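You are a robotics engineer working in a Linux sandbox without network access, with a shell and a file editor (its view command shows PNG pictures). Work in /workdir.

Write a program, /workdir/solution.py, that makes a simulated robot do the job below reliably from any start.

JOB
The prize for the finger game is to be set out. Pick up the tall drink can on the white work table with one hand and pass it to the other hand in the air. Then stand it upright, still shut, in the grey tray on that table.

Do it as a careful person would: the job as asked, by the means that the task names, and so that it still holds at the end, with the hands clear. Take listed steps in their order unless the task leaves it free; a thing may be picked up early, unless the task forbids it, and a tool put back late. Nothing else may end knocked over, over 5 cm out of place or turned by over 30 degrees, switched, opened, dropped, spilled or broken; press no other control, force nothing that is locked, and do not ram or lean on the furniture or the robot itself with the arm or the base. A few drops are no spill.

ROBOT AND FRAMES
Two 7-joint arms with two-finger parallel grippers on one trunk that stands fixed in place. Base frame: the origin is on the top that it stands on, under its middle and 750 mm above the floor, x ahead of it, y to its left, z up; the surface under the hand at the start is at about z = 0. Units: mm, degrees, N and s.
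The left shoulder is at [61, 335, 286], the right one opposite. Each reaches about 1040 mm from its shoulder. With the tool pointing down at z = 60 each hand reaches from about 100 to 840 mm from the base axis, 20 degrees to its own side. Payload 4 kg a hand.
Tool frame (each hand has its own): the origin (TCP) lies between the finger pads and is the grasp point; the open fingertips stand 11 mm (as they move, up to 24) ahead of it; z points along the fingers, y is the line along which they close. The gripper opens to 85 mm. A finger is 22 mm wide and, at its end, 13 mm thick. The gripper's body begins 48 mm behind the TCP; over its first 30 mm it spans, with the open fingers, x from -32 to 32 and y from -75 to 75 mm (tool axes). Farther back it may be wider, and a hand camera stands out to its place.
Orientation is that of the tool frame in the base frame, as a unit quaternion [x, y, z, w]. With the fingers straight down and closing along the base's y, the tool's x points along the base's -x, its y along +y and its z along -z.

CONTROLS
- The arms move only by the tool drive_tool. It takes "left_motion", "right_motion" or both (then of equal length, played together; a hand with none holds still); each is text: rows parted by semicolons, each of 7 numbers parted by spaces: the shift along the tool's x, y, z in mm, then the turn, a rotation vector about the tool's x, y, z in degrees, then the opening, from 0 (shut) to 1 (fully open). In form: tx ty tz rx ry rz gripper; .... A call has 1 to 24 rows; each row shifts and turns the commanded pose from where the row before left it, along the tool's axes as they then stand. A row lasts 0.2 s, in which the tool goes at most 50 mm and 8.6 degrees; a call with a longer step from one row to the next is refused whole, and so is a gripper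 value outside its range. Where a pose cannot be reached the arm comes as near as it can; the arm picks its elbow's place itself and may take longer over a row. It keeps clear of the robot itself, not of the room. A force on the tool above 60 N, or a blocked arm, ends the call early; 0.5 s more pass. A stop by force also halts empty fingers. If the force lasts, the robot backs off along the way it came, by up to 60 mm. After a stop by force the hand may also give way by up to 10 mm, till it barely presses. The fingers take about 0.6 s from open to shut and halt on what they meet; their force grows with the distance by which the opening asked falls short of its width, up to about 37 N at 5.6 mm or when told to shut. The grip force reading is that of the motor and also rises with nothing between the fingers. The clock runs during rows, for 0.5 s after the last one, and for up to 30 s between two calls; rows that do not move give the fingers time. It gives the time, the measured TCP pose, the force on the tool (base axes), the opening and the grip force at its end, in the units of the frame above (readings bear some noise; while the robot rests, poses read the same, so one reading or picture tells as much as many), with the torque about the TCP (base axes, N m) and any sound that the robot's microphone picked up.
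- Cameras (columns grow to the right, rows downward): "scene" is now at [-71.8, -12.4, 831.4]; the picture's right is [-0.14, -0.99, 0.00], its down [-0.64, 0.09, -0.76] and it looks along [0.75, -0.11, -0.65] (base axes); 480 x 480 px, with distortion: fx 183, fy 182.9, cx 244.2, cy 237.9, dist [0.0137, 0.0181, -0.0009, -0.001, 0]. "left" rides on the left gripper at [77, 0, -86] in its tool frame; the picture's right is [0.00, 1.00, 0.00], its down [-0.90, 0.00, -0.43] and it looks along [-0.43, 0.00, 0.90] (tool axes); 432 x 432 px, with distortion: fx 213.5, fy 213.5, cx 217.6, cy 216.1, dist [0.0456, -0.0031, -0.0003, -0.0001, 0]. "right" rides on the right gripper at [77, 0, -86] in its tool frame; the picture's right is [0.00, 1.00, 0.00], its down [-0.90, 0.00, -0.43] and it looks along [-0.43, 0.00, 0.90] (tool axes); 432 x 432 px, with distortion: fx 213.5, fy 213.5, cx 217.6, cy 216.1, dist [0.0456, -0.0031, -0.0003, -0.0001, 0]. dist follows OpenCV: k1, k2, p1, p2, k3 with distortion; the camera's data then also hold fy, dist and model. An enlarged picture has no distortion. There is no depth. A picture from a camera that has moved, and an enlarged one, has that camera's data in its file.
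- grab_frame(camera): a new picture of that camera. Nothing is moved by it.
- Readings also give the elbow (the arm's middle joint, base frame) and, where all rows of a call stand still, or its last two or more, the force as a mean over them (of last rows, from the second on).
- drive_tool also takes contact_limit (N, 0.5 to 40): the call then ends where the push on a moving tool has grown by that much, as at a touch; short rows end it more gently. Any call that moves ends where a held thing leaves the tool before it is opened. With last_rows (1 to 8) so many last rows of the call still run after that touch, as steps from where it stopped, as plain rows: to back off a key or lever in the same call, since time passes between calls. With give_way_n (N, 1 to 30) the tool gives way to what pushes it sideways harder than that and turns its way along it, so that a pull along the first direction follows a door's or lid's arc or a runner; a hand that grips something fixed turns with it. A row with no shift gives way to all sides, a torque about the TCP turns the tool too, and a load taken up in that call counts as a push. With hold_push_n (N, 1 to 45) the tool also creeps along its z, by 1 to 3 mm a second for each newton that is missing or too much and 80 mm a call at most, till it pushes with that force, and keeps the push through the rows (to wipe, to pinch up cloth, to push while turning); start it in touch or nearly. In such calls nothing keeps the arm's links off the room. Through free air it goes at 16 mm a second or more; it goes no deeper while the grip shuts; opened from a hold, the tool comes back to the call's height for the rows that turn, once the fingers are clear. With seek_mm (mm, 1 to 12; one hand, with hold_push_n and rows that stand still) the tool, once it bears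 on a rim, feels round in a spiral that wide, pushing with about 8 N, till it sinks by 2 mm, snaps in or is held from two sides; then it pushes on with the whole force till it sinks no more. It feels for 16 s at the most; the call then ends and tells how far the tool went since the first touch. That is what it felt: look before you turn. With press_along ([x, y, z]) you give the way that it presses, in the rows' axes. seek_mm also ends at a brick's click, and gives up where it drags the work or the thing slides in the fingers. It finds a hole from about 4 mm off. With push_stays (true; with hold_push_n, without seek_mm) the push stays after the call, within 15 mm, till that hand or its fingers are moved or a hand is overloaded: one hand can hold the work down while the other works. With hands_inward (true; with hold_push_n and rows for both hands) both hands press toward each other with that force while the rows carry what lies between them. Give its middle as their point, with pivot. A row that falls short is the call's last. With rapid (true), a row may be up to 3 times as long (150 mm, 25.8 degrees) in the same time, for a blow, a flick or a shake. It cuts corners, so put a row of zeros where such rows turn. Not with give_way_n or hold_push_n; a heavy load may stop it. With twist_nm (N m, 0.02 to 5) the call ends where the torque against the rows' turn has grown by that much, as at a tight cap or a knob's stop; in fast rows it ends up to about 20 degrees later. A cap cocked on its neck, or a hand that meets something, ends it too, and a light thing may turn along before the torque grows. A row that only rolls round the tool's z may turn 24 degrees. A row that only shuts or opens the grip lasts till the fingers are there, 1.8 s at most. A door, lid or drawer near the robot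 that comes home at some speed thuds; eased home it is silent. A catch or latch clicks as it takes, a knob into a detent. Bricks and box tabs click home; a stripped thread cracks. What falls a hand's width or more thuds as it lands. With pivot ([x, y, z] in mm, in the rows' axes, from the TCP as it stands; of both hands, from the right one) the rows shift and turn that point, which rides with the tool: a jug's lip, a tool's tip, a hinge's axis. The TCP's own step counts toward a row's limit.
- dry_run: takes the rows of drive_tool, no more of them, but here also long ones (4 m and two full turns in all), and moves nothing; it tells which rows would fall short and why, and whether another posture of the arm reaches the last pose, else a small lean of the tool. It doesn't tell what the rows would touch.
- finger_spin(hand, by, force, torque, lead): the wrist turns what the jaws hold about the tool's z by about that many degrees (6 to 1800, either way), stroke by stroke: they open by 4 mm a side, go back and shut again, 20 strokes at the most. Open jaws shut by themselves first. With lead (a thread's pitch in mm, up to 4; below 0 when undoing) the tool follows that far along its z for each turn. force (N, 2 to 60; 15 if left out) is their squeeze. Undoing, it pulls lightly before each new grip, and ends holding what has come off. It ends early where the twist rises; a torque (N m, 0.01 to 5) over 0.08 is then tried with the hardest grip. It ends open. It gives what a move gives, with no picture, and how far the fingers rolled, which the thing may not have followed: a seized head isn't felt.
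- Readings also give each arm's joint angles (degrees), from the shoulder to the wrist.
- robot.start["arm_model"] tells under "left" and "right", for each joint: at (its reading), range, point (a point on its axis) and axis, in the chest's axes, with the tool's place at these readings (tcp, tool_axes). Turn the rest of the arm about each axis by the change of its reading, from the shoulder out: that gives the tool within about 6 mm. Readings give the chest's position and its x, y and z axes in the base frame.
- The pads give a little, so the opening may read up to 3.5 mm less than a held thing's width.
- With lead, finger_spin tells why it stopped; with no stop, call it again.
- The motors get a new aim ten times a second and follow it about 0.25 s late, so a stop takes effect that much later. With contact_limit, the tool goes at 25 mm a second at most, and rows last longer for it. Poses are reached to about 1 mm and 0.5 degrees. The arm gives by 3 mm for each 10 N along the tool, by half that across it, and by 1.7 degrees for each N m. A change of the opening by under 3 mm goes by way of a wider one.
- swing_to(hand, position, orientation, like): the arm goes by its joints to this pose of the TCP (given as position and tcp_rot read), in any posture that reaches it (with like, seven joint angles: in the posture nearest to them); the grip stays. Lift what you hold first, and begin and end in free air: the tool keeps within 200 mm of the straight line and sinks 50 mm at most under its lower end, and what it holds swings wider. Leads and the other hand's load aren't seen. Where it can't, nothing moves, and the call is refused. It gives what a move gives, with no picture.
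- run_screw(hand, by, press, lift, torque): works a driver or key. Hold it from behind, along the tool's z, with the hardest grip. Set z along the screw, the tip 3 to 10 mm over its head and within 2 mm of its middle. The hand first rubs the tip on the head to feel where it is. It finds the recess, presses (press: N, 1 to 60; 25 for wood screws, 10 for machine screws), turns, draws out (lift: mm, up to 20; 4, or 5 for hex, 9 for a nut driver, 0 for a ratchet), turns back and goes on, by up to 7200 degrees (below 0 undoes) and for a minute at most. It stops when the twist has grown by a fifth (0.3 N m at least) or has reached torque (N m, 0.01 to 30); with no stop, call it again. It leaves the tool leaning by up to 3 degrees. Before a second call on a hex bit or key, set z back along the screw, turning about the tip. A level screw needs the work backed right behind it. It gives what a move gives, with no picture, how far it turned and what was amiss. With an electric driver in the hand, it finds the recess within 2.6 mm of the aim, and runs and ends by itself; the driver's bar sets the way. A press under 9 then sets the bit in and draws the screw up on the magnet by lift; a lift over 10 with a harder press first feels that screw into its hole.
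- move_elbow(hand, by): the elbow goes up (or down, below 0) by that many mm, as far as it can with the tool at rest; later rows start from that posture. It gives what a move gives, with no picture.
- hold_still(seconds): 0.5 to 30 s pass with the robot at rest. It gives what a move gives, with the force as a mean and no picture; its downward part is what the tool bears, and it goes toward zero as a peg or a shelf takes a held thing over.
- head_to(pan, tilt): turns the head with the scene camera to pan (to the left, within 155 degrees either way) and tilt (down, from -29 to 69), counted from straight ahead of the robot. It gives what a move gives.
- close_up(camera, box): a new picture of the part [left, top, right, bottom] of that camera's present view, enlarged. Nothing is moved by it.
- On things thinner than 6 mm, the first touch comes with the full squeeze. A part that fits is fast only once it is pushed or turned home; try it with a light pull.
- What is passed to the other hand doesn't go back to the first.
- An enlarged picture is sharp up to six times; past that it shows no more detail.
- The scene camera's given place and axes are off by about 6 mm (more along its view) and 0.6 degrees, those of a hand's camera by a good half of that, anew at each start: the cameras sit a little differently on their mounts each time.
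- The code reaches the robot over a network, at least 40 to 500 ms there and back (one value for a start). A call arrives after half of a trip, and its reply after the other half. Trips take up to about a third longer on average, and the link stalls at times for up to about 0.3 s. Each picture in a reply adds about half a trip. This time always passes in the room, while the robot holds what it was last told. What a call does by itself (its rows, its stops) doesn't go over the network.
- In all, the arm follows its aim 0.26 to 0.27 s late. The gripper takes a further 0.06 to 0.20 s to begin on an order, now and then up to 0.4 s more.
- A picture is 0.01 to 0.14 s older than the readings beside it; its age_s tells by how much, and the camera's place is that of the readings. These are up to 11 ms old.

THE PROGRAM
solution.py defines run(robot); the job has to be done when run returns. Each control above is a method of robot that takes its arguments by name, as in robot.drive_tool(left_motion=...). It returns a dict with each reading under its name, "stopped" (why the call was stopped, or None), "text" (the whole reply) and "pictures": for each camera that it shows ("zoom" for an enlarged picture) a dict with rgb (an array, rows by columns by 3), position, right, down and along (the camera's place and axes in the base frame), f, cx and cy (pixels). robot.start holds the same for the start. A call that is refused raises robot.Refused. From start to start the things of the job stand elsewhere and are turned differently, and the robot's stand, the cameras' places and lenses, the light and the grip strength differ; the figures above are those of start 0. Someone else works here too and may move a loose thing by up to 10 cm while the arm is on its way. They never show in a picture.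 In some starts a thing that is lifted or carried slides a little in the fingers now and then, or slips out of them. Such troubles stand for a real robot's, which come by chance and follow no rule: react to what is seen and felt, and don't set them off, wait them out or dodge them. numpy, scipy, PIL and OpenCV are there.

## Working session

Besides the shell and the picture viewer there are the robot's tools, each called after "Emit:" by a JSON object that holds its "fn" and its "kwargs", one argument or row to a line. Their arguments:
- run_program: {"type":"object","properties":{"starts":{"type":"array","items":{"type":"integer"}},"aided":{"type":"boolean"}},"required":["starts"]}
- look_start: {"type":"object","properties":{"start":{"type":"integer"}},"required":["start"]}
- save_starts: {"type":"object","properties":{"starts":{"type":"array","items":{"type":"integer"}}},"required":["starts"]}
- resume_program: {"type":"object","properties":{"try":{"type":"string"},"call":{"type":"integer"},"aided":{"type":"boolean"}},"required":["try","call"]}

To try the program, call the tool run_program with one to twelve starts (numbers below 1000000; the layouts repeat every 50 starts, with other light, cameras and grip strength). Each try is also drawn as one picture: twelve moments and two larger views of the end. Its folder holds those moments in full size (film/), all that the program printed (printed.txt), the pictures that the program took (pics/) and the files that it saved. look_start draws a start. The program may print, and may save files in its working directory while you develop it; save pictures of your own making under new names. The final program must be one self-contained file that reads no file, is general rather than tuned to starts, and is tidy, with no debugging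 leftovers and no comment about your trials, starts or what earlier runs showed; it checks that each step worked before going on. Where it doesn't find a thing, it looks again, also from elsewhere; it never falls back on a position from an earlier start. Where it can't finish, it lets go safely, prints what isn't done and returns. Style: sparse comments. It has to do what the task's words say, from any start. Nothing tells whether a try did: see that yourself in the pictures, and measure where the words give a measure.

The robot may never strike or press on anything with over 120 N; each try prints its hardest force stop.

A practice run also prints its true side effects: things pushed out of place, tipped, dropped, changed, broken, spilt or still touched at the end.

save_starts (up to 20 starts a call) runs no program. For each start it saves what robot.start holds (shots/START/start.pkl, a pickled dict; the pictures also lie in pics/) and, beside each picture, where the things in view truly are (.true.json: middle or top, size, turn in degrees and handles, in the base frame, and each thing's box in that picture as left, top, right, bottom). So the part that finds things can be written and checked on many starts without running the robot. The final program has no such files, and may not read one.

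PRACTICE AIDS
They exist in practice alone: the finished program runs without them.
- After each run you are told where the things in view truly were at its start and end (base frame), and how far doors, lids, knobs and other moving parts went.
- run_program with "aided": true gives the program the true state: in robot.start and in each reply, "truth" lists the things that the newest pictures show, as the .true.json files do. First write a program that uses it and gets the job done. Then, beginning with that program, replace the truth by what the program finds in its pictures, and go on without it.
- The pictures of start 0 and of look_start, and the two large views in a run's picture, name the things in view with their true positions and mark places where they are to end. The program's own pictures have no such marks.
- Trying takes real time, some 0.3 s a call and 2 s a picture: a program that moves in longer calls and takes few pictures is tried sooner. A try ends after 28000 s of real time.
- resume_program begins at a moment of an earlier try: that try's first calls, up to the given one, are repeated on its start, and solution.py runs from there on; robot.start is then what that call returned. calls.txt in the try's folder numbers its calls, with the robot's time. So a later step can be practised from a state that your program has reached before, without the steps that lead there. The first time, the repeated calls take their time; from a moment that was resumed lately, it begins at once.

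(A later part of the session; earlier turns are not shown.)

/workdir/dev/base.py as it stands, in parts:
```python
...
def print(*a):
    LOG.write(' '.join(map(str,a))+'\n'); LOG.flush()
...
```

```bash
cd /workdir; ls; ls dev; cat dev/vision.py
```

```text
dev
pics
runs
shots
solution.py
start0
tools_list.py
base.py
brief.py
kin.py
mont.py
t1.py
v0.py
vision.py
"""Pick up the drink can, pass it from the right hand to the left, and stand it in the grey tray."""
from collections import namedtuple

import cv2
import numpy as np
from scipy.optimize import least_squares
from scipy.spatial.transform import Rotation

UP = np.array([0.0, 0.0, 1.0])

# The can (mm); heights count from its foot.
CAN_RADIUS, CAN_HEIGHT, RIM_RADIUS = 33.0, 168.0, 28.0
BAND_TOP, SHOULDER, RIM = 48.0, 150.0, 165.0
# The tray (mm), outside.
TRAY_SIZE, TRAY_HEIGHT, TRAY_FLOOR = np.array([252.0, 162.0]), 28.0, 4.0
# The plan view of the work table: its corners and the size of a cell (mm).
PLAN_LOW, PLAN_HIGH, CELL = np.array([180.0, -520.0]), np.array([1060.0, 560.0]), 4.0


def unit(v):
    return v / max(np.linalg.norm(v), 1e-9)


def across(axis):
    """Two unit vectors square to the axis and to each other."""
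    a = unit(np.cross(axis, [1.0, 0, 0] if abs(axis[0]) < 0.8 else [0, 1.0, 0]))
    return a, np.cross(axis, a)


def level(degrees):
    return np.array([np.cos(np.radians(degrees)), np.sin(np.radians(degrees)), 0.0])


def bearing(v):
    return np.degrees(np.arctan2(v[1], v[0]))


class Can(namedtuple("Can", "middle axis")):
    def at(self, height):
        return self.middle + np.multiply.outer(np.asarray(height) - CAN_HEIGHT / 2, self.axis)

    def height_of(self, point):
        return (point - self.middle) @ self.axis + CAN_HEIGHT / 2

    @property
    def tilt(self):
        return np.degrees(np.arccos(np.clip(self.axis[2], -1, 1)))

    @property
    def lowest(self):
        ends = self.at([0, CAN_HEIGHT])[:, 2]
        return ends.min() - RIM_RADIUS * np.sin(np.radians(self.tilt))


class Tray(namedtuple("Tray", "middle yaw")):
    def depth_of(self, xy):
        """How far points lie inside the rim; below 0 outside."""
        offset = np.asarray(xy)[..., :2] - self.middle
        local = np.stack([offset @ level(self.yaw)[:2], offset @ level(self.yaw + 90)[:2]], -1)
        beyond = np.abs(local) - TRAY_SIZE / 2
        return -np.linalg.norm(np.maximum(beyond, 0), axis=-1) - np.minimum(beyond.max(-1), 0)


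class View:
    """A picture, its camera, and the balls (centre, radius) that may hide the table in it."""

    def __init__(self, picture, error, balls=()):
        self.pic, self.error, self.balls = picture, error, balls
        self.eye = np.asarray(picture["position"], float)
        self.axes = np.array([picture["right"], picture["down"], picture["along"]], float)
        self.focus = np.array([picture["f"], picture.get("fy", picture["f"])], float)
        self.centre = np.array([picture["cx"], picture["cy"]], float)
        dist = picture.get("dist")
        self.dist = np.zeros(5) if dist is None else np.asarray(dist, float)
        self.colour = self.balance(picture["rgb"])
        self.shape = self.colour.shape[:2]
        r, g, b = cv2.split(cv2.GaussianBlur(self.colour, (0, 0), 0.9))
        purple = np.minimum(r - g, 1.3 * (b - g)) / (g + 0.12)
        faint = cv2.morphologyEx(np.uint8((purple > 0.07) & (g < 0.55)), cv2.MORPH_OPEN, np.ones((3, 3)))
        count, self.labels = cv2.connectedComponents(faint)
        self.areas = np.bincount(self.labels.ravel(), minlength=count)
        strong = np.bincount(self.labels[(purple > 0.14) & (g < 0.3)], minlength=count)
        self.areas[strong < 0.15 * self.areas] = 0
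        self.areas[0] = 0
        self.purple = self.areas[self.labels] > 0

    @staticmethod
    def balance(rgb):
        """Scale the colours so that the table is about (1, 1, 1)."""
        image = np.float32(rgb)
        pixels = image[::3, ::3].reshape(-1, 3)
        high, low = pixels.max(1), pixels.min(1)
        white = np.percentile(pixels.mean(1), 95)
        plain = pixels[(high < 250) & (high > 0.6 * white) & (low > 0.68 * high)]
        cast = np.median(plain / plain.mean(1, keepdims=True), 0) if len(plain) > 50 else np.ones(3)
        return image / np.float32(cast * max(white, 1.0))

    def depth(self, points):
        return (points - self.eye) @ self.axes[2]

    def project(self, points):
        local = (points - self.eye) @ self.axes.T
        flat = np.clip(local[..., :2] / np.maximum(local[..., 2:], 1.0), -2.5, 2.5)
        r2 = (flat ** 2).sum(-1, keepdims=True)
        return flat * (1 + self.dist[0] * r2 + self.dist[1] * r2 ** 2) * self.focus + self.centre

    def sees(self, points):
        pixels = self.project(points)
        inside = (pixels > 1).all(-1) & (pixels < np.array(self.shape[::-1]) - 2).all(-1)
        return inside & (self.depth(points) > 10)

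    def on_plane(self, pixel, z):
        seen = flat = (pixel - self.centre) / self.focus
        for _ in range(6):
            flat = seen / (1 + self.dist[0] * (flat @ flat) + self.dist[1] * (flat @ flat) ** 2)
        ray = np.append(flat, 1.0) @ self.axes
        return self.eye + ray * (z - self.eye[2]) / min(ray[2], -1e-3)

    def sample(self, image, points):
        pixels = np.float32(self.project(points))
        return cv2.remap(np.float32(image), pixels[..., 0], pixels[..., 1], cv2.INTER_LINEAR)

    def overlap(self, can):
        """How well the can's purple part would match the purple in the picture, from 0 to 1."""
        if not self.sees(can.at([60, 105, 150])).any():
            return None
        a, b = across(can.axis)
        turns = np.linspace(0, 2 * np.pi, 20, endpoint=False)[:, None]
        ring = np.cos(turns) * a + np.sin(turns) * b
        drawn = np.zeros(self.shape, np.uint8)

        def paint(rings, value):
            points = np.vstack([can.at(height) + radius * ring for height, radius in rings])
            cv2.fillConvexPoly(drawn, cv2.convexHull(np.int32(self.project(points) * 8)), value, shift=3)

        paint([(BAND_TOP, CAN_RADIUS), (SHOULDER, CAN_RADIUS), (RIM, RIM_RADIUS)], 1)
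        if can.height_of(self.eye) > RIM:
            paint([(RIM, RIM_RADIUS), (CAN_HEIGHT, RIM_RADIUS)], 0)
        elif can.height_of(self.eye) < BAND_TOP:
            paint([(0, CAN_RADIUS), (BAND_TOP, CAN_RADIUS)], 0)
        covered = self.labels[drawn > 0]
        common = np.count_nonzero(self.areas[covered])
        return common / max(len(covered) + self.areas[np.unique(covered)].sum() - common, 1)

    def plan(self, z):
        """The picture as seen from above on a level plane, and the cells that it truly shows."""
        points = np.dstack([plan_cells(), np.full(plan_cells().shape[:2], z)])
        shown = self.sees(points)
        rays = points - self.eye
        lengths = np.linalg.norm(rays, axis=-1)
        for centre, radius in self.balls:
            offset = centre - self.eye
            along = np.clip(rays @ offset / lengths, 0, lengths)
            shown &= offset @ offset - along ** 2 > radius ** 2
        return self.sample(cv2.GaussianBlur(self.colour, (0, 0), 1.0), points), shown


def plan_cells():
    x, y = (np.arange(low, high, CELL) for low, high in zip(PLAN_LOW, PLAN_HIGH))
    return np.dstack(np.meshgrid(x, y, indexing="ij"))


def match(views, can):
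    scores = [score for score in (view.overlap(can) for view in views) if score is not None]
    return np.mean(scores) if scores else 0.0


def outline(can, eye):
    """Points on the edge of the can's purple part as seen from eye.

    Gives the points, their tangents, the outward ways, and how far off each may be (mm)."""
    rise = can.height_of(eye)
    toward = eye - can.at(rise)
    distance = max(np.linalg.norm(toward), CAN_RADIUS + 1)
    front = unit(toward)
    side = np.cross(can.axis, front)
    taper = (CAN_RADIUS - RIM_RADIUS + 1) / (RIM - SHOULDER)
    rows = []

    def radial(angle):
        return np.cos(angle) * front + np.sin(angle) * side

    for sign in (1, -1):
        out = radial(sign * np.arccos(CAN_RADIUS / distance))
        for height in np.linspace(62, SHOULDER - 2, 14):
            # Seen at a glancing angle the wall mirrors the table and loses its colour.
            if abs(rise - height) < 1.3 * distance:
                rows.append((can.at(height) + CAN_RADIUS * out, can.axis, out, 1.0))
        for height in np.linspace(SHOULDER + 2, RIM - 4, 4):
            radius = CAN_RADIUS - taper * (height - SHOULDER)
            cosine = (radius - (rise - height) * taper) / distance
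            if abs(cosine) < 0.7:
                out = radial(sign * np.arccos(cosine))
                rows.append((can.at(height) + radius * out, can.axis - taper * out, out, 1.0))
    for angle in np.radians(np.linspace(-60, 60, 13)):
        out, tangent = radial(angle), radial(angle + np.pi / 2)
        if rise > SHOULDER - distance:
            rows.append((can.at(RIM) + RIM_RADIUS * out, tangent, can.axis - taper * out, 1.0))
        if abs(angle) < 0.8 and abs(rise - BAND_TOP) < 1.3 * distance:
            rows.append((can.at(BAND_TOP) + CAN_RADIUS * out, tangent, -can.axis, 20.0))
    return [np.array(column) for column in zip(*rows)] if rows else None


def find_edges(view, can, reach):
    """Pair the outline with the outermost purple within reach (mm) of it in the picture."""
    model = outline(can, view.eye)
    if model is None:
        return None
    points, tangents, outward, spread = model
    pixels = view.project(points)
    normals = (view.project(points + tangents) - pixels)[:, ::-1] * [1, -1]
    normals /= np.maximum(np.linalg.norm(normals, axis=1, keepdims=True), 1e-9)
    normals *= np.sign(((view.project(points + outward) - pixels) * normals).sum(1))[:, None]
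    scale = view.focus[0] / np.maximum(view.depth(points), 10)
    spans = np.maximum(np.maximum(reach, 0.8 * spread) * scale, 3.0)
    probes = pixels[:, None] + (np.linspace(-1, 1, 81) * spans[:, None])[..., None] * normals[:, None]
    hits = cv2.remap(np.float32(view.purple), *np.float32(probes).transpose(2, 0, 1), cv2.INTER_LINEAR) > 0.5
    last = 80 - np.argmax(hits[:, ::-1], axis=1)
    edges = probes[np.arange(len(last)), last]
    framed = (edges > 2).all(1) & (edges < np.array(view.shape[::-1]) - 3).all(1)
    good = hits.any(1) & (last < 80) & framed & view.sees(points)
    return points[good], normals[good], edges[good], scale[good], spread[good]


def fit_can(views, guess, prior):
    """Fit the can to the views' edges, with prior(can) as further residuals.

    Each camera may be a little off, and blur may swell the purple. Gives the can and the
    largest share of the outline that one view confirms."""
    a, b = across(guess.axis)
    state = np.zeros(5 + 4 * len(views))

    def can_of(x):
        return Can(guess.middle + x[:3], unit(guess.axis + 0.01 * (x[3] * a + x[4] * b)))

    def misses(x, pairs):
        now = can_of(x)
        turn = np.cross(before.axis, now.axis)
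        for (points, normals, edges, scale, spread), view, own in zip(pairs, views, x[5:].reshape(-1, 4)):
            moved = points + now.middle - before.middle + np.cross(turn, points - before.middle)
            moved += own[:3] - shifts[views.index(view)]
            off = ((view.project(moved) - edges) * normals).sum(1) + own[3] * (spread < 2)
            yield off / np.hypot(spread * scale * 0.5, 1.0)

    def residuals(x, pairs, soft):
        edge = np.concatenate(list(misses(x, pairs)))
        edge = soft * np.sign(edge) * np.sqrt(np.log1p((edge / soft) ** 2))
        cameras = x[5:].reshape(-1, 4) / [[view.error] * 3 + [1.2] for view in views]
        return np.concatenate([0.6 * edge, cameras.ravel(), prior(can_of(x))])

    nothing = (np.zeros((0, 3)), np.zeros((0, 2)), np.zeros((0, 2)), np.zeros(0), np.zeros(0))
    for reach, soft in ((28, 8.0), (20, 5.0), (12, 3.0), (7, 2.0), (5, 1.5)):
        before, shifts = can_of(state), state[5:].reshape(-1, 4)[:, :3].copy()
        pairs = [find_edges(view, Can(before.middle + shift, before.axis), reach) or nothing
                 for view, shift in zip(views, shifts)]
        state = least_squares(residuals, state, args=(pairs, soft), max_nfev=12).x
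    shares = [np.count_nonzero((np.abs(off) < 2) & (pair[4] < 2)) / 45
              for off, pair in zip(misses(state, pairs), pairs)]
    return can_of(state), max(shares)


def standing(can):
    return np.append(can.axis[:2] / 0.002, (can.middle[2] - CAN_HEIGHT / 2 - 1) / 1.0)


def lying(can):
    return [can.axis[2] / 0.1, (can.lowest - CAN_RADIUS + RIM_RADIUS - 2) / 3]


def find_can(views):
    """The can at rest on the table, standing or lying, or None."""
    guesses = {standing: [], lying: []}
    for view in views:
        for label in np.argsort(-view.areas)[:3]:
            if view.areas[label] < 20:
                continue
            pixel = np.argwhere(view.labels == label).mean(0)[::-1]
            for z in (95, 110, 125):
                guesses[standing].append(Can(view.on_plane(pixel, z) * [1, 1, 0] + UP * CAN_HEIGHT / 2, UP))
            for yaw in range(0, 360, 20):
                guesses[lying].append(Can(view.on_plane(pixel, 40) - 6 * UP - 20 * level(yaw), level(yaw)))
    best, best_score = None, 0.35
    for prior, handicap in ((standing, 0.0), (lying, 0.06)):
        near = [can for can in guesses[prior] if (can.middle[:2] > PLAN_LOW).all() and (can.middle[:2] < PLAN_HIGH).all()]
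        if not near or best_score > 0.72:
            continue
        guess = max(near, key=lambda can: match(views, can))
        ways = [guess] if prior is standing else [guess, Can(guess.middle + 40 * guess.axis, -guess.axis)]
        for way in ways:
            can, share = fit_can(views, way, prior)
            score = (match(views, can) + min(share, 1)) / 2 - handicap
            if prior is lying:
                score += 0.1 * band_seen(views, can) - 0.1
            if share > 0.35 and score > best_score:
                best, best_score = can, score
    return best


def band_seen(views, can):
    """Whether the cream band shows where this can would have it, from 0 to 1."""
    warmth = [0.0]
    for view in views:
        toward = unit(view.eye - can.at(can.height_of(view.eye)))
        points = can.at(np.linspace(10, 45, 8)) + CAN_RADIUS * toward
        if view.sees(points).all():
            r, _, b = view.sample(view.colour, points[None])[0].T
            warmth.append(np.mean((r > 1.08 * b) & (b > 0.25)))
    return max(warmth)


def find_held_can(views, tcp, tool, last):
    """The can between the pads of the hand at (tcp, tool), given where it was last, or None."""
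    closing = tool[:, 1]
    grip = last.height_of(tcp)

    def prior(can):
        offset = can.at(can.height_of(tcp)) - tcp
        return [offset @ closing / 1.0, can.axis @ closing / 0.025, offset @ np.cross(closing, can.axis) / 7,
                (can.height_of(tcp) - grip) / 40, np.cross(can.axis, last.axis) @ closing / 0.25]

    guesses = []
    for swing in (0, -8, 8, -16, 16, -24, 24):
        turn = Rotation.from_rotvec(np.radians(swing) * closing)
        for slide in (0, 12, 24, 36, 50, 65, 80):
            axis = turn.apply(last.axis)
            can = Can(tcp + turn.apply(last.middle - tcp) - slide * axis, axis)
            guesses.append((match(views, can) - 0.001 * abs(swing) - 0.0003 * slide, can))
    can, share = fit_can(views, max(guesses, key=lambda guess: guess[0])[1], prior)
    return can if share > 0.25 else None


def find_tray(views):
    """The tray, by its cool grey and its size, or None."""
    grey = other = np.zeros(plan_cells().shape[:2], np.float32)
    for view in views:
        colour, shown = view.plan(TRAY_HEIGHT / 2)
        r, g, b = cv2.split(cv2.GaussianBlur(colour, (0, 0), 0.8))
        light = (r + g + b) / 3
        cool = (b - r) / (light + 0.05)
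        like = (cool > 0.028) & (cool < 0.2) & (light > 0.24) & (light < 0.92) & (np.abs(2 * g - r - b) < 0.1 * light)
        grey = grey + (shown & like)
        other = other + (shown & ~like & ((light > 0.7) | (cool < -0.15)))
    known = np.float32(grey + other > 0)
    grey, other = grey / np.maximum(grey + other, 1), other / np.maximum(grey + other, 1)
    evidence = np.float32(grey - other)
    half = np.arange(-160, 161, CELL)
    window = np.dstack(np.meshgrid(half, half, indexing="ij"))

    def best_place(yaw):
        kernel = np.clip(Tray(np.zeros(2), yaw).depth_of(window) / CELL + 1, 0, 1)
        scores = cv2.filter2D(evidence, -1, np.float32(kernel), borderType=cv2.BORDER_CONSTANT)
        top = scores.max()
        places = plan_cells()[scores >= top - 0.02 * abs(top)]
        return top, Tray(places.mean(0), yaw), np.ptp(places, axis=0).max()

    rough = max((best_place(yaw) for yaw in range(0, 180, 6)), key=lambda fit: fit[0])[1]
    _, tray, play = max((best_place(rough.yaw + turn) for turn in range(-4, 5)), key=lambda fit: fit[0])
    depth = tray.depth_of(plan_cells())
    inside, around = depth > 6, (depth < -14) & (depth > -40)
    filled = grey[inside].sum()
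    sure = (filled > 0.4 * inside.sum() and filled > 0.8 * known[inside].sum()
            and grey[around].mean() < 0.2 and play < 36)
    return tray if sure else None


def clearance(view):
    """For each cell of the plan, how far it is to anything but bare table (mm)."""
    colour, shown = view.plan(0.0)
    bare = shown & (colour.min(-1) > 0.72) & (np.ptp(colour, axis=-1) < 0.15)
    return cv2.distanceTransform(np.uint8(np.pad(bare, 1)), cv2.DIST_L2, 5)[1:-1, 1:-1] * CELL


def arm_balls(readings, hand):
    """Balls that cover a hand, what it may hold, and its forearm."""
    tcp = np.array(readings[hand + "_position"], float)
    tool = Rotation.from_quat(readings[hand + "_tcp_rot"]).as_matrix()
    wrist = tcp - 310 * tool[:, 2]
    balls = [(tcp - back * tool[:, 2], 75 if back < 120 else 58) for back in range(30, 311, 35)]
    balls.append((tcp + tool @ [70, 0, -100], 60))
    return balls + [(point, 62) for point in np.linspace(wrist, readings[hand + "_elbow"], 9)]
```

```bash
cd /workdir; cat dev/base.py; echo ------; diff <(cat dev/base.py) solution.py; echo -----; cat dev/t1.py; cat dev/v0.py; cat dev/brief.py; cat dev/mont.py; cat dev/kin.py; ls runs
```

```text
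import numpy as np, cv2, pickle
from scipy.spatial.transform import Rotation as Rot
UP=np.array([0,0,1.])
def aim(h,p):
    h,p=np.radians([h,p])
    z=np.array([np.cos(h)*np.cos(p),np.sin(h)*np.cos(p),-np.sin(p)])
    x=np.array([np.cos(h)*np.sin(p),np.sin(h)*np.sin(p),np.cos(p)])
    return np.c_[x,np.cross(z,x),z]
LOG=open('log.txt','w')
def print(*a):
    LOG.write(' '.join(map(str,a))+'\n'); LOG.flush()
class B:
    def __init__(s,robot):
        s.robot=robot; s.r=dict(robot.start); s.grip={'left':1.,'right':1.}; s.truth={}; s.n=0; s.note(robot.start,'start')
    def note(s,r,tag):
        s.r.update(r)
        t=r.get('truth')
        if t:
            for th in (t['things'] if isinstance(t,dict) else t): s.truth[th['name']]=th
        f=lambda k: np.round(s.r[k],1).tolist()
        print(f"[{tag}] t={s.r['time']} stop={r.get('stopped')} pics={list(r.get('pictures',{}))}")
        for h in ('left','right'): print('   ',h,f(h+'_position'),'F',f(h+'_wrist_force'),'T',s.r[h+'_wrist_torque'],'op',f(h+'_opening'),'gf',f(h+'_gripper_force'),'q',f(h+'_joint angles'))
        c=s.truth.get('beer can')
        if c: print('    can',c.get('centre'),c.get('tilt'),'tray',s.truth.get('print tray',{}).get('top'),s.truth.get('print tray',{}).get('yaw'),{k:v for k,v in r.items() if 'sound' in k or 'hear' in k})
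        for l in r['text'].split('\n'):
            if not l.startswith(('left_','right_','time','chest','head','left joints','right joints')): print('    TEXT',l)
        return r
    def pose(s,h): return np.array(s.r[h+'_position'],float),Rot.from_quat(s.r[h+'_tcp_rot']).as_matrix()
    def rows(s,h,p,R,step=35,turn=7,n=None):
        p0,R0=s.pose(h); rv=Rot.from_matrix(R0.T@R).as_rotvec()
        n=n or max(1,int(np.ceil(max(np.linalg.norm(p-p0)/step,np.degrees(np.linalg.norm(rv))/turn))))
        out=[]
        for i in range(n):
            Ri=R0@Rot.from_rotvec(rv*i/n).as_matrix()
            out.append(np.r_[Ri.T@(p-p0)/n,np.degrees(rv)/n,s.grip[h]])
        return out
    def txt(s,rows): return '; '.join(' '.join(f'{v:.3f}' for v in r) for r in rows)
    def move(s,h,p,R,tag='',step=35,turn=7,**kw):
        rows=s.rows(h,np.array(p,float),R,step,turn)
        for i in range(0,len(rows),24):
            r=s.note(s.robot.drive_tool(**{h+'_motion':s.txt(rows[i:i+24])},**kw),h+' '+tag)
            if r['stopped']: break
        pp,RR=s.pose(h); print('    err',np.round(pp-p,1),round(np.degrees(Rot.from_matrix(RR@R.T).magnitude()),1))
        return r
    def fingers(s,h,g,n=4,**kw):
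        s.grip[h]=g
        return s.note(s.robot.drive_tool(**{h+'_motion':s.txt([[0]*6+[g]]*n)},**kw),h+f' grip {g}')
    def swing(s,h,p,R,like):
        return s.note(s.robot.swing_to(hand=h,position=list(map(float,p)),orientation=Rot.from_matrix(R).as_quat().tolist(),like=like),h+' swing')
    def snap(s,cam,tag):
        r=s.robot.grab_frame(camera=cam); s.note(r,'snap '+tag)
        pickle.dump({'pic':r['pictures'][cam],'truth':r.get('truth'),'r':{k:v for k,v in s.r.items() if k not in('pictures','arm_model')}},open(f'{tag}_{cam}.pkl','wb'))
        return r['pictures'][cam]
------
53a54,103
> def run(robot):
>     b=B(robot)
>     for h in ('right','left'):
>         p,R=b.pose(h); b.move(h,[p[0],p[1],330],R,'up')
>     b.swing('right',[560,-270,320],aim(35,30),[-25,35,-20,130,45,-50,0])
>     b.swing('left',[500,250,300],aim(-55,20),[-25,45,-10,125,70,-60,10])
>     def lost(h):
>         if b.r[h+'_gripper_force']<5:
>             b.note(robot.hold_still(seconds=2),'hold'); b.snap(h,'z'); b.fingers(h,1.);b.note(robot.hold_still(seconds=2),'hold'); b.snap('scene','z'); return True
>     for k in range(3):
>         c=np.array(b.truth['beer can']['centre']); 
>         rad=np.degrees(np.arctan2(c[1]+335,c[0]-61))
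>         R=aim(rad+20,25); g=np.array([c[0],c[1],123.])
>         pre=g-110*R[:,2]
>         b.move('right',pre+[0,0,60],R,'pre0')
>         if np.linalg.norm(c-b.truth['beer can']['centre'])>4: continue
>         b.move('right',pre,R,'pre')
>         if np.linalg.norm(c-b.truth['beer can']['centre'])>4: continue
>         b.move('right',g-55*R[:,2],R,'near',step=20)
>         if np.linalg.norm(c-b.truth['beer can']['centre'])>4: b.move('right',pre,R,'back'); continue
>         break
>     b.move('right',g,R,'in',step=10,contact_limit=4)
>     for w in (64,63,60,61.5):
>         b.fingers('right',.85); b.fingers('right',w/85)
>     b.move('right',g+[0,0,50],R,'lift',step=10); b.note(robot.hold_still(seconds=0.5),'hold')
>     if lost('right'): return
>     H=np.array([580,-80,50.])
>     Rr=aim(80,25); Rl=aim(-70,8)
>     b.move('right',H+[0,0,123],Rr,'carry',step=25,turn=5)
>     if lost('right'): return
>     gl=H+[0,0,63]
>     b.move('left',gl-120*Rl[:,2],Rl,'pre')
>     if lost('right'): return
>     b.move('left',gl,Rl,'in',step=10,contact_limit=4)
>     b.fingers('left',61.5/85)
>     b.fingers('right',1.); b.note(robot.hold_still(seconds=0.5),'hold')
>     b.move('right',H+[0,0,123]-120*Rr[:,2],Rr,'back',step=20)
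>     b.move('left',gl+[0,0,10],Rl,'up'); b.note(robot.hold_still(seconds=0.5),'hold')
>     if lost('left'): return
>     t=np.array(b.truth['print tray']['top'])
>     Rl=aim(-60,8)
>     b.move('left',t+[0,0,63+57],Rl,'carry',step=25)
>     if lost('left'): return
>     t=np.array(b.truth['print tray']['top'])
>     b.move('left',t+[0,0,63+57],Rl,'carry2',step=25)
>     b.move('left',t+[0,0,63-10],Rl,'down',step=5,contact_limit=4)
>     b.note(robot.hold_still(seconds=0.5),'hold')
>     b.fingers('left',1.)
>     p,_=b.pose('left')
>     b.move('left',p-110*Rl[:,2]+[0,0,10],Rl,'back',step=15)
-----
from vision import *
from v0 import th
import pickle,glob,time
np.set_printoptions(precision=1,suppress=True,linewidth=200)
def load(d,f):
    D=pickle.load(open(f'{d}/{f}.pkl','rb')); cam=f.split('_')[-1]
    balls=sum((arm_balls(D['r'],h) for h in ('left','right') if h!=cam),[])
    return View(D['pic'],8 if cam=='scene' else 2.5,balls),D
def pose(D,h): return np.array(D['r'][h+'_position']),Rotation.from_quat(D['r'][h+'_tcp_rot']).as_matrix()
if __name__=='__main__':
  for d in sorted(glob.glob('../runs/006_*'))+['../runs/004_start0']:
    t0=time.time()
    V=[load(d,'a_'+c) for c in ('scene','left','right')]; c=np.array(th(V[0][1],'beer can')['centre']); t=th(V[1][1],'print tray')
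    o=[d[8:]]
    for vs in (V,V[:1]):
        can=find_can([v for v,_ in vs]); o+=['all',None if can is None else (can.middle-c,round(can.tilt))]
    for f in 'bcd':
        v,D=load(d,f+'_right'); can,sh=fit_can([v],Can(c+[6,-6,0],UP),standing); o+=[f,(can.middle-c)[:2],round(sh,2),round(v.overlap(can),2)]
    print(*o,round(time.time()-t0,1))
    o=['    tray']
    for fs in (['a_scene','a_left','a_right'],['a_scene'],['l_scene','l_right'],['m_scene','m_right'],['m_scene'],['n_scene','n_right','n_left']):
        try: tr=find_tray([load(d,f)[0] for f in fs])
        except FileNotFoundError: continue
        o+=[fs[0][0]+str(len(fs)),None if tr is None else (tr.middle-t['top'][:2],(tr.yaw-t['yaw']+90)%180-90)]
    print(*o)
import numpy as np,cv2,pickle,glob
def project(pic,P):
    d=np.asarray(P,float)-pic['position']; z=d@pic['along']
    x=d@pic['right']/z; y=d@pic['down']/z
    k=pic.get('dist'); 
    if k is not None:
        r2=x*x+y*y; g=1+k[0]*r2+k[1]*r2*r2+k[4]*r2**3
        x,y=x*g+2*k[2]*x*y+k[3]*(r2+2*x*x), y*g+k[2]*(r2+2*y*y)+2*k[3]*x*y
    return np.stack([pic['f']*x+pic['cx'],pic.get('fy',pic['f'])*y+pic['cy']],-1)
def th(D,n):
    for t in D['truth']:
        if t['name']==n: return t
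def balanced(rgb):
    im=rgb.astype(np.float32); px=im[::3,::3].reshape(-1,3); hi,lo=px.max(1),px.min(1)
    px=px[(hi<250)&(hi>np.percentile(hi,50)*.9)&(lo>0.68*hi)]
    gain=np.median(px/px.mean(1,keepdims=True),0) if len(px)>50 else np.ones(3)
    white=np.percentile(im[::3,::3].mean(2),95)
    return im/(gain*white).astype('f4')
def purple(rgb):
    im=cv2.GaussianBlur(balanced(rgb),(0,0),0.8); r,g,b=im[...,0],im[...,1],im[...,2]
    return np.minimum(r-g,1.3*(b-g))/(g+0.12)*(g<0.55)
import re,sys
for d in sys.argv[1:]:
    print('==',d)
    t=open(d+'/log.txt').read(); last=None; out=[]
    for blk in re.split(r'\n(?=\[)',t):
        L=blk.split('\n'); tag=re.match(r'\[(.*?)\]',L[0]).group(1)
        if tag.startswith('snap'): tag=''
        m=re.search(r'can (\[.*?\]) (\S+) tray (\S.*?\]|None) (\S+)',blk)
        st=re.search(r'stop=(.*) pics',L[0]).group(1)
        s=''
        if m:
            can=[int(float(v)) for v in m.group(1)[1:-1].split(',')]; cur=(can,m.group(2),m.group(3),m.group(4))
            if last is None or max(abs(a-b) for a,b in zip(can,last[0]))>1 or abs(int(cur[1])-int(last[1]))>1: s+=f'{can}t{cur[1]}'.replace(' ','')
            if last is None or cur[2]!=last[2]: s+=f' TRAY{cur[2]}{cur[3]}'
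            last=cur
        if st!='None' and 'down' not in tag: s+=' STOP '+st[:150]
        e=re.search(r'err \[(.*?)\] (\S+)',blk)
        if e and 'down' not in tag and (max(abs(float(v)) for v in e.group(1).split())>3 or float(e.group(2))>1.5): s+=' ERR'+e.group(0)
        for x in re.findall(r'TEXT (.*)',blk):
            if 'stopped in row' not in x and not x.startswith('taken'): s+=' TEXT '+x[:100]
        if tag=='hold': s+=' '+','.join(re.findall(r'F \[.*?, .*?, (.*?)\]',blk))
        if s: out.append(f'{tag}:{s}')
    print(' | '.join(out))
import sys
from PIL import Image, ImageDraw
out,cols=sys.argv[1],int(sys.argv[2]); fs=sys.argv[3:]
S=432
im=Image.new('RGB',(S*cols,S*((len(fs)+cols-1)//cols)))
for i,f in enumerate(fs):
    a=Image.open(f).convert('RGB').resize((S,S)); ImageDraw.Draw(a).text((3,3),'/'.join(f.split('/')[-3:]),fill=(255,255,0)); im.paste(a,(S*(i%cols),S*(i//cols)))
im.save(out)
import numpy as np,pickle
from scipy.spatial.transform import Rotation as Rot
from scipy.optimize import least_squares
s=pickle.load(open('/workdir/shots/0/start.pkl','rb'))
def fk(hand,q):
    m=s['arm_model'][hand]; R=np.eye(3); t=np.zeros(3); pts=[]
    for i in range(7):
        a=np.array(m['axis'][i]);p=np.array(m['point'][i])
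        pts.append(R@p+t+[0,0,285.8])
        Ri=Rot.from_rotvec(a/np.linalg.norm(a)*np.radians(q[i]-m['at'][i])).as_matrix()
        t=R@(p-Ri@p)+t; R=R@Ri
    return R@np.array(m['tcp'])+t+[0,0,285.8],R@np.array(m['tool_axes']).T,pts
def ori(h,p):
    h,p=np.radians([h,p])
    z=np.array([np.cos(h)*np.cos(p),np.sin(h)*np.cos(p),-np.sin(p)])
    x=np.array([np.cos(h)*np.sin(p),np.sin(h)*np.sin(p),np.cos(p)])
    return np.c_[x,np.cross(z,x),z]
def ik(hand,P,R,q0=None):
    m=s['arm_model'][hand]; rg=np.array(m['range'])
    if q0 is None: q0=np.array(m['at']); q0[6]-=180
    def f(q):
        p,r,pts=fk(hand,q)
        return np.r_[p-P,Rot.from_matrix(r@R.T).as_rotvec()*300,0.003*(pts[3][2]-750),0.001*(q-q0)]
    r=least_squares(f,q0,bounds=(rg[:,0]+3,rg[:,1]-3),max_nfev=60)
    return r.x,np.linalg.norm(r.fun[:6]),fk(hand,r.x)[2][3]
if __name__=='__main__':
    np.set_printoptions(precision=0,suppress=True,linewidth=200)
    for c in [(550,-274),(601,-274),(640,-200),(680,-40),(750,-289),(893,-166),(830,40),(900,0)]:
        rad=np.degrees(np.arctan2(c[1]+335,c[0]-61))
        for pit in (20,30,40):
            for dh in (0,25):
                R=ori(rad+dh,pit); out=[]
                for back in (0,120):
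                    q,e,el=ik('right',np.array([*c,125])-back*R[:,2],R)
                    out.append(f'{e:4.0f} {q} el{el}')
                print(c,pit,dh,*out)
    print('left')
    for c in [(510,111),(510,211),(560,211),(532,0),(590,27),(593,126),(450,250)]:
        for h in (-45,-60,-75,-90):
            R=ori(h,10); out=[]
            for back in (0,100):
                q,e,el=ik('left',np.array([*c,73])-back*R[:,2],R)
                out.append(f'{e:4.0f} {q} el{el}')
            print(c,h,*out)
002_start1
004_start0
005_start0
006_start1
006_start14
006_start16
006_start18
006_start2
006_start20
006_start23
006_start24
006_start3
006_start7
007_start1
007_start104
007_start105
007_start106
007_start108
007_start109
007_start110
007_start18
007_start2
007_start52
007_start68
007_start74
```

```bash
cd /workdir; ls runs/006_start1 runs/006_start1/pics; cat runs/006_start1/log.txt | head -60
```

```text
runs/006_start1:
a_left.pkl
a_right.pkl
a_scene.pkl
b_right.pkl
c_right.pkl
calls.txt
d_right.pkl
film
film.png
g_right.pkl
h_right.pkl
i_left.pkl
i_scene.pkl
l_left.pkl
l_right.pkl
l_scene.pkl
log.txt
m_right.pkl
m_scene.pkl
n_left.pkl
n_right.pkl
n_scene.pkl
pics
printed.txt
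solution.py

runs/006_start1/pics:
000_left.json
000_left.png
000_right.json
000_right.png
000_scene.json
000_scene.png
008_scene.json
008_scene.png
009_right.json
009_right.png
010_left.json
010_left.png
012_right.json
012_right.png
014_right.json
014_right.png
017_right.json
017_right.png
023_right.json
023_right.png
026_right.json
026_right.png
028_left.json
028_left.png
029_scene.json
029_scene.png
037_right.json
037_right.png
038_left.json
038_left.png
039_scene.json
039_scene.png
043_right.json
043_right.png
044_scene.json
044_scene.png
052_left.json
052_left.png
053_right.json
053_right.png
054_scene.json
054_scene.png
[start] t=0.0 stop=None pics=['scene', 'right', 'left']
    left [434.3, 150.9, 262.9] F [-0.2, -0.8, -0.3] T [-0.01, -0.01, 0.02] op 85.3 gf 0.0 q [-2.7, 21.5, -39.2, 93.7, 14.3, 69.9, 140.5]
    right [461.6, -286.9, 229.4] F [0.0, 0.4, -0.9] T [0.01, -0.02, -0.02] op 85.1 gf 0.1 q [-31.6, 26.8, -54.1, 99.3, 23.5, 66.1, 150.6]
    can [657.0, -213.0, 84.0] 0 tray [588.0, 27.0, 3.0] 10.0 {}
[right up] t=1.4 stop=None pics=[]
    left [434.3, 150.9, 262.8] F [-0.4, 0.4, 0.6] T [0.02, -0.02, -0.04] op 85.3 gf 0.1 q [-2.7, 21.5, -39.2, 93.6, 14.3, 70.0, 140.5]
    right [461.1, -286.8, 331.0] F [-0.9, -0.2, 0.0] T [-0.02, 0.01, 0.0] op 85.1 gf 0.0 q [-34.0, 21.3, -57.5, 86.0, 18.0, 82.4, 156.0]
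    can [657.0, -213.0, 84.0] 0 tray [588.0, 27.0, 3.0] 10.0 {}
    err [-0.5  0.1  1. ] 0.2
[left up] t=2.6 stop=None pics=[]
    left [436.1, 153.3, 329.3] F [0.0, -1.0, 0.2] T [-0.05, 0.0, 0.01] op 85.3 gf 0.1 q [-3.7, 18.7, -40.2, 84.5, 12.1, 81.1, 143.1]
    right [461.2, -286.9, 330.6] F [0.0, 0.6, 0.5] T [-0.02, -0.02, 0.02] op 85.1 gf 0.0 q [-33.9, 21.4, -57.4, 85.9, 18.1, 82.5, 156.0]
    can [657.0, -213.0, 84.0] 0 tray [588.0, 27.0, 3.0] 10.0 {}
    err [ 1.8  2.4 -0.7] 0.2
[right swing] t=14.3 stop=None pics=[]
    left [436.1, 153.0, 328.8] F [0.8, 0.2, 0.5] T [0.04, 0.0, -0.01] op 85.3 gf 0.0 q [-3.6, 18.9, -40.2, 84.4, 12.2, 81.2, 143.0]
    right [560.2, -270.3, 320.1] F [0.7, -0.1, -0.1] T [-0.01, 0.02, 0.0] op 85.1 gf 0.0 q [-45.3, 12.8, -31.3, 124.6, 89.8, -36.6, -53.0]
    can [657.0, -213.0, 84.0] 0 tray [588.0, 27.0, 3.0] 10.0 {}
[left swing] t=24.3 stop=None pics=[]
    left [499.9, 250.1, 299.8] F [0.6, 0.2, -0.5] T [0.0, -0.01, -0.02] op 85.3 gf 0.0 q [-32.5, 21.8, -2.8, 127.5, 96.9, -69.3, -33.1]
    right [560.2, -270.2, 320.1] F [0.0, 1.3, 0.3] T [0.01, 0.0, -0.01] op 85.1 gf 0.1 q [-45.3, 12.8, -31.2, 124.6, 89.8, -36.6, -52.9]
    can [657.0, -213.0, 84.0] 0 tray [588.0, 27.0, 3.0] 10.0 {}
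[snap a] t=24.3 stop=None pics=['scene']
    left [499.9, 250.1, 299.8] F [0.6, 0.2, -0.5] T [0.0, -0.01, -0.02] op 85.3 gf 0.0 q [-32.5, 21.8, -2.8, 127.5, 96.9, -69.3, -33.1]
    right [560.2, -270.2, 320.1] F [0.0, 1.3, 0.3] T [0.01, 0.0, -0.01] op 85.1 gf 0.1 q [-45.3, 12.8, -31.2, 124.6, 89.8, -36.6, -52.9]
    can [657.0, -213.0, 84.0] 0 tray [588.0, 27.0, 3.0] 10.0 {}
    TEXT taken
[snap a] t=24.3 stop=None pics=['right']
    left [499.9, 250.1, 299.8] F [0.6, 0.2, -0.5] T [0.0, -0.01, -0.02] op 85.3 gf 0.0 q [-32.5, 21.8, -2.8, 127.5, 96.9, -69.3, -33.1]
    right [560.2, -270.2, 320.1] F [0.0, 1.3, 0.3] T [0.01, 0.0, -0.01] op 85.1 gf 0.1 q [-45.3, 12.8, -31.2, 124.6, 89.8, -36.6, -52.9]
    can [657.0, -213.0, 84.0] 0 tray [588.0, 27.0, 3.0] 10.0 {}
    TEXT taken
[snap a] t=24.3 stop=None pics=['left']
    left [499.9, 250.1, 299.8] F [0.6, 0.2, -0.5] T [0.0, -0.01, -0.02] op 85.3 gf 0.0 q [-32.5, 21.8, -2.8, 127.5, 96.9, -69.3, -33.1]
    right [560.2, -270.2, 320.1] F [0.0, 1.3, 0.3] T [0.01, 0.0, -0.01] op 85.1 gf 0.1 q [-45.3, 12.8, -31.2, 124.6, 89.8, -36.6, -52.9]
    can [657.0, -213.0, 84.0] 0 tray [588.0, 27.0, 3.0] 10.0 {}
    TEXT taken
[right pre0] t=29.1 stop=None pics=[]
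    left [499.9, 249.9, 300.0] F [0.2, 0.2, 0.6] T [-0.02, -0.01, -0.02] op 85.3 gf 0.0 q [-32.4, 21.8, -2.9, 127.5, 96.9, -69.3, -33.1]
    right [570.4, -265.7, 232.4] F [0.1, -0.1, -1.3] T [0.02, -0.07, -0.04] op 85.1 gf 0.1 q [-26.4, 27.2, -11.8, 135.0, 55.9, -49.4, -13.5]
    can [657.0, -213.0, 84.0] 0 tray [588.0, 27.0, 3.0] 10.0 {}
    err [-1.7 -0.5 -0.1] 0.5
[snap b] t=29.1 stop=None pics=['right']
    left [499.9, 249.9, 300.0] F [0.2, 0.2, 0.6] T [-0.02, -0.01, -0.02] op 85.3 gf 0.0 q [-32.4, 21.8, -2.9, 127.5, 96.9, -69.3, -33.1]
    right [570.4, -265.7, 232.4] F [0.1, -0.1, -1.3] T [0.02, -0.07, -0.04] op 85.1 gf 0.1 q [-26.4, 27.2, -11.8, 135.0, 55.9, -49.4, -13.5]
    can [657.0, -213.0, 84.0] 0 tray [588.0, 27.0, 3.0] 10.0 {}
    TEXT taken
[right pre] t=31.0 stop=None pics=[]
    left [499.9, 249.8, 300.1] F [-0.1, 0.3, 0.7] T [-0.01, -0.01, -0.02] op 85.3 gf 0.1 q [-32.5, 21.8, -2.9, 127.5, 96.9, -69.3, -33.0]
    right [573.4, -267.1, 171.8] F [-0.6, 0.4, -0.1] T [-0.01, 0.03, -0.07] op 85.1 gf 0.0 q [-23.9, 39.0, -9.0, 136.8, 48.2, -57.7, 0.7]
    can [657.0, -213.0, 84.0] 0 tray [588.0, 27.0, 3.0] 10.0 {}
    err [ 1.3 -1.9 -0.7] 0.3
[snap c] t=31.0 stop=None pics=['right']
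    left [499.9, 249.8, 300.1] F [-0.1, 0.3, 0.7] T [-0.01, -0.01, -0.02] op 85.3 gf 0.1 q [-32.5, 21.8, -2.9, 127.5, 96.9, -69.3, -33.0]
    right [573.4, -267.1, 171.8] F [-0.6, 0.4, -0.1] T [-0.01, 0.03, -0.07] op 85.1 gf 0.0 q [-23.9, 39.0, -9.0, 136.8, 48.2, -57.7, 0.7]
    can [657.0, -213.0, 84.0] 0 tray [588.0, 27.0, 3.0] 10.0 {}
    TEXT taken
[right near] t=33.0 stop=None pics=[]
    left [499.9, 249.9, 300.1] F [0.3, 0.9, -0.3] T [-0.05, -0.02, 0.0] op 85.3 gf 0.1 q [-32.5, 21.8, -2.9, 127.4, 96.9, -69.3, -33.1]
    right [614.5, -236.6, 147.4] F [0.3, -0.1, -0.5] T [0.01, -0.04, 0.0] op 85.1 gf 0.1 q [-16.8, 44.1, -9.3, 130.6, 41.4, -56.5, 1.3]
```

View /workdir/start0/pics/000_scene.png

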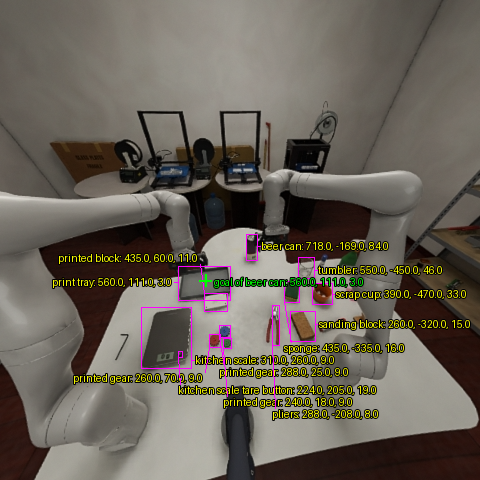

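```bash
cd /workdir; python dev/mont.py /tmp/m.png 5 $(ls runs/006_start1/pics/*.png | tail -n +4 | head -20); python -c "
from PIL import Image
im=Image.open('/tmp/m.png'); print(im.size); im.resize((im.width*3//4,im.height*3//4)).save('/tmp/m.png')"
```

```text
(2160, 1728)
```

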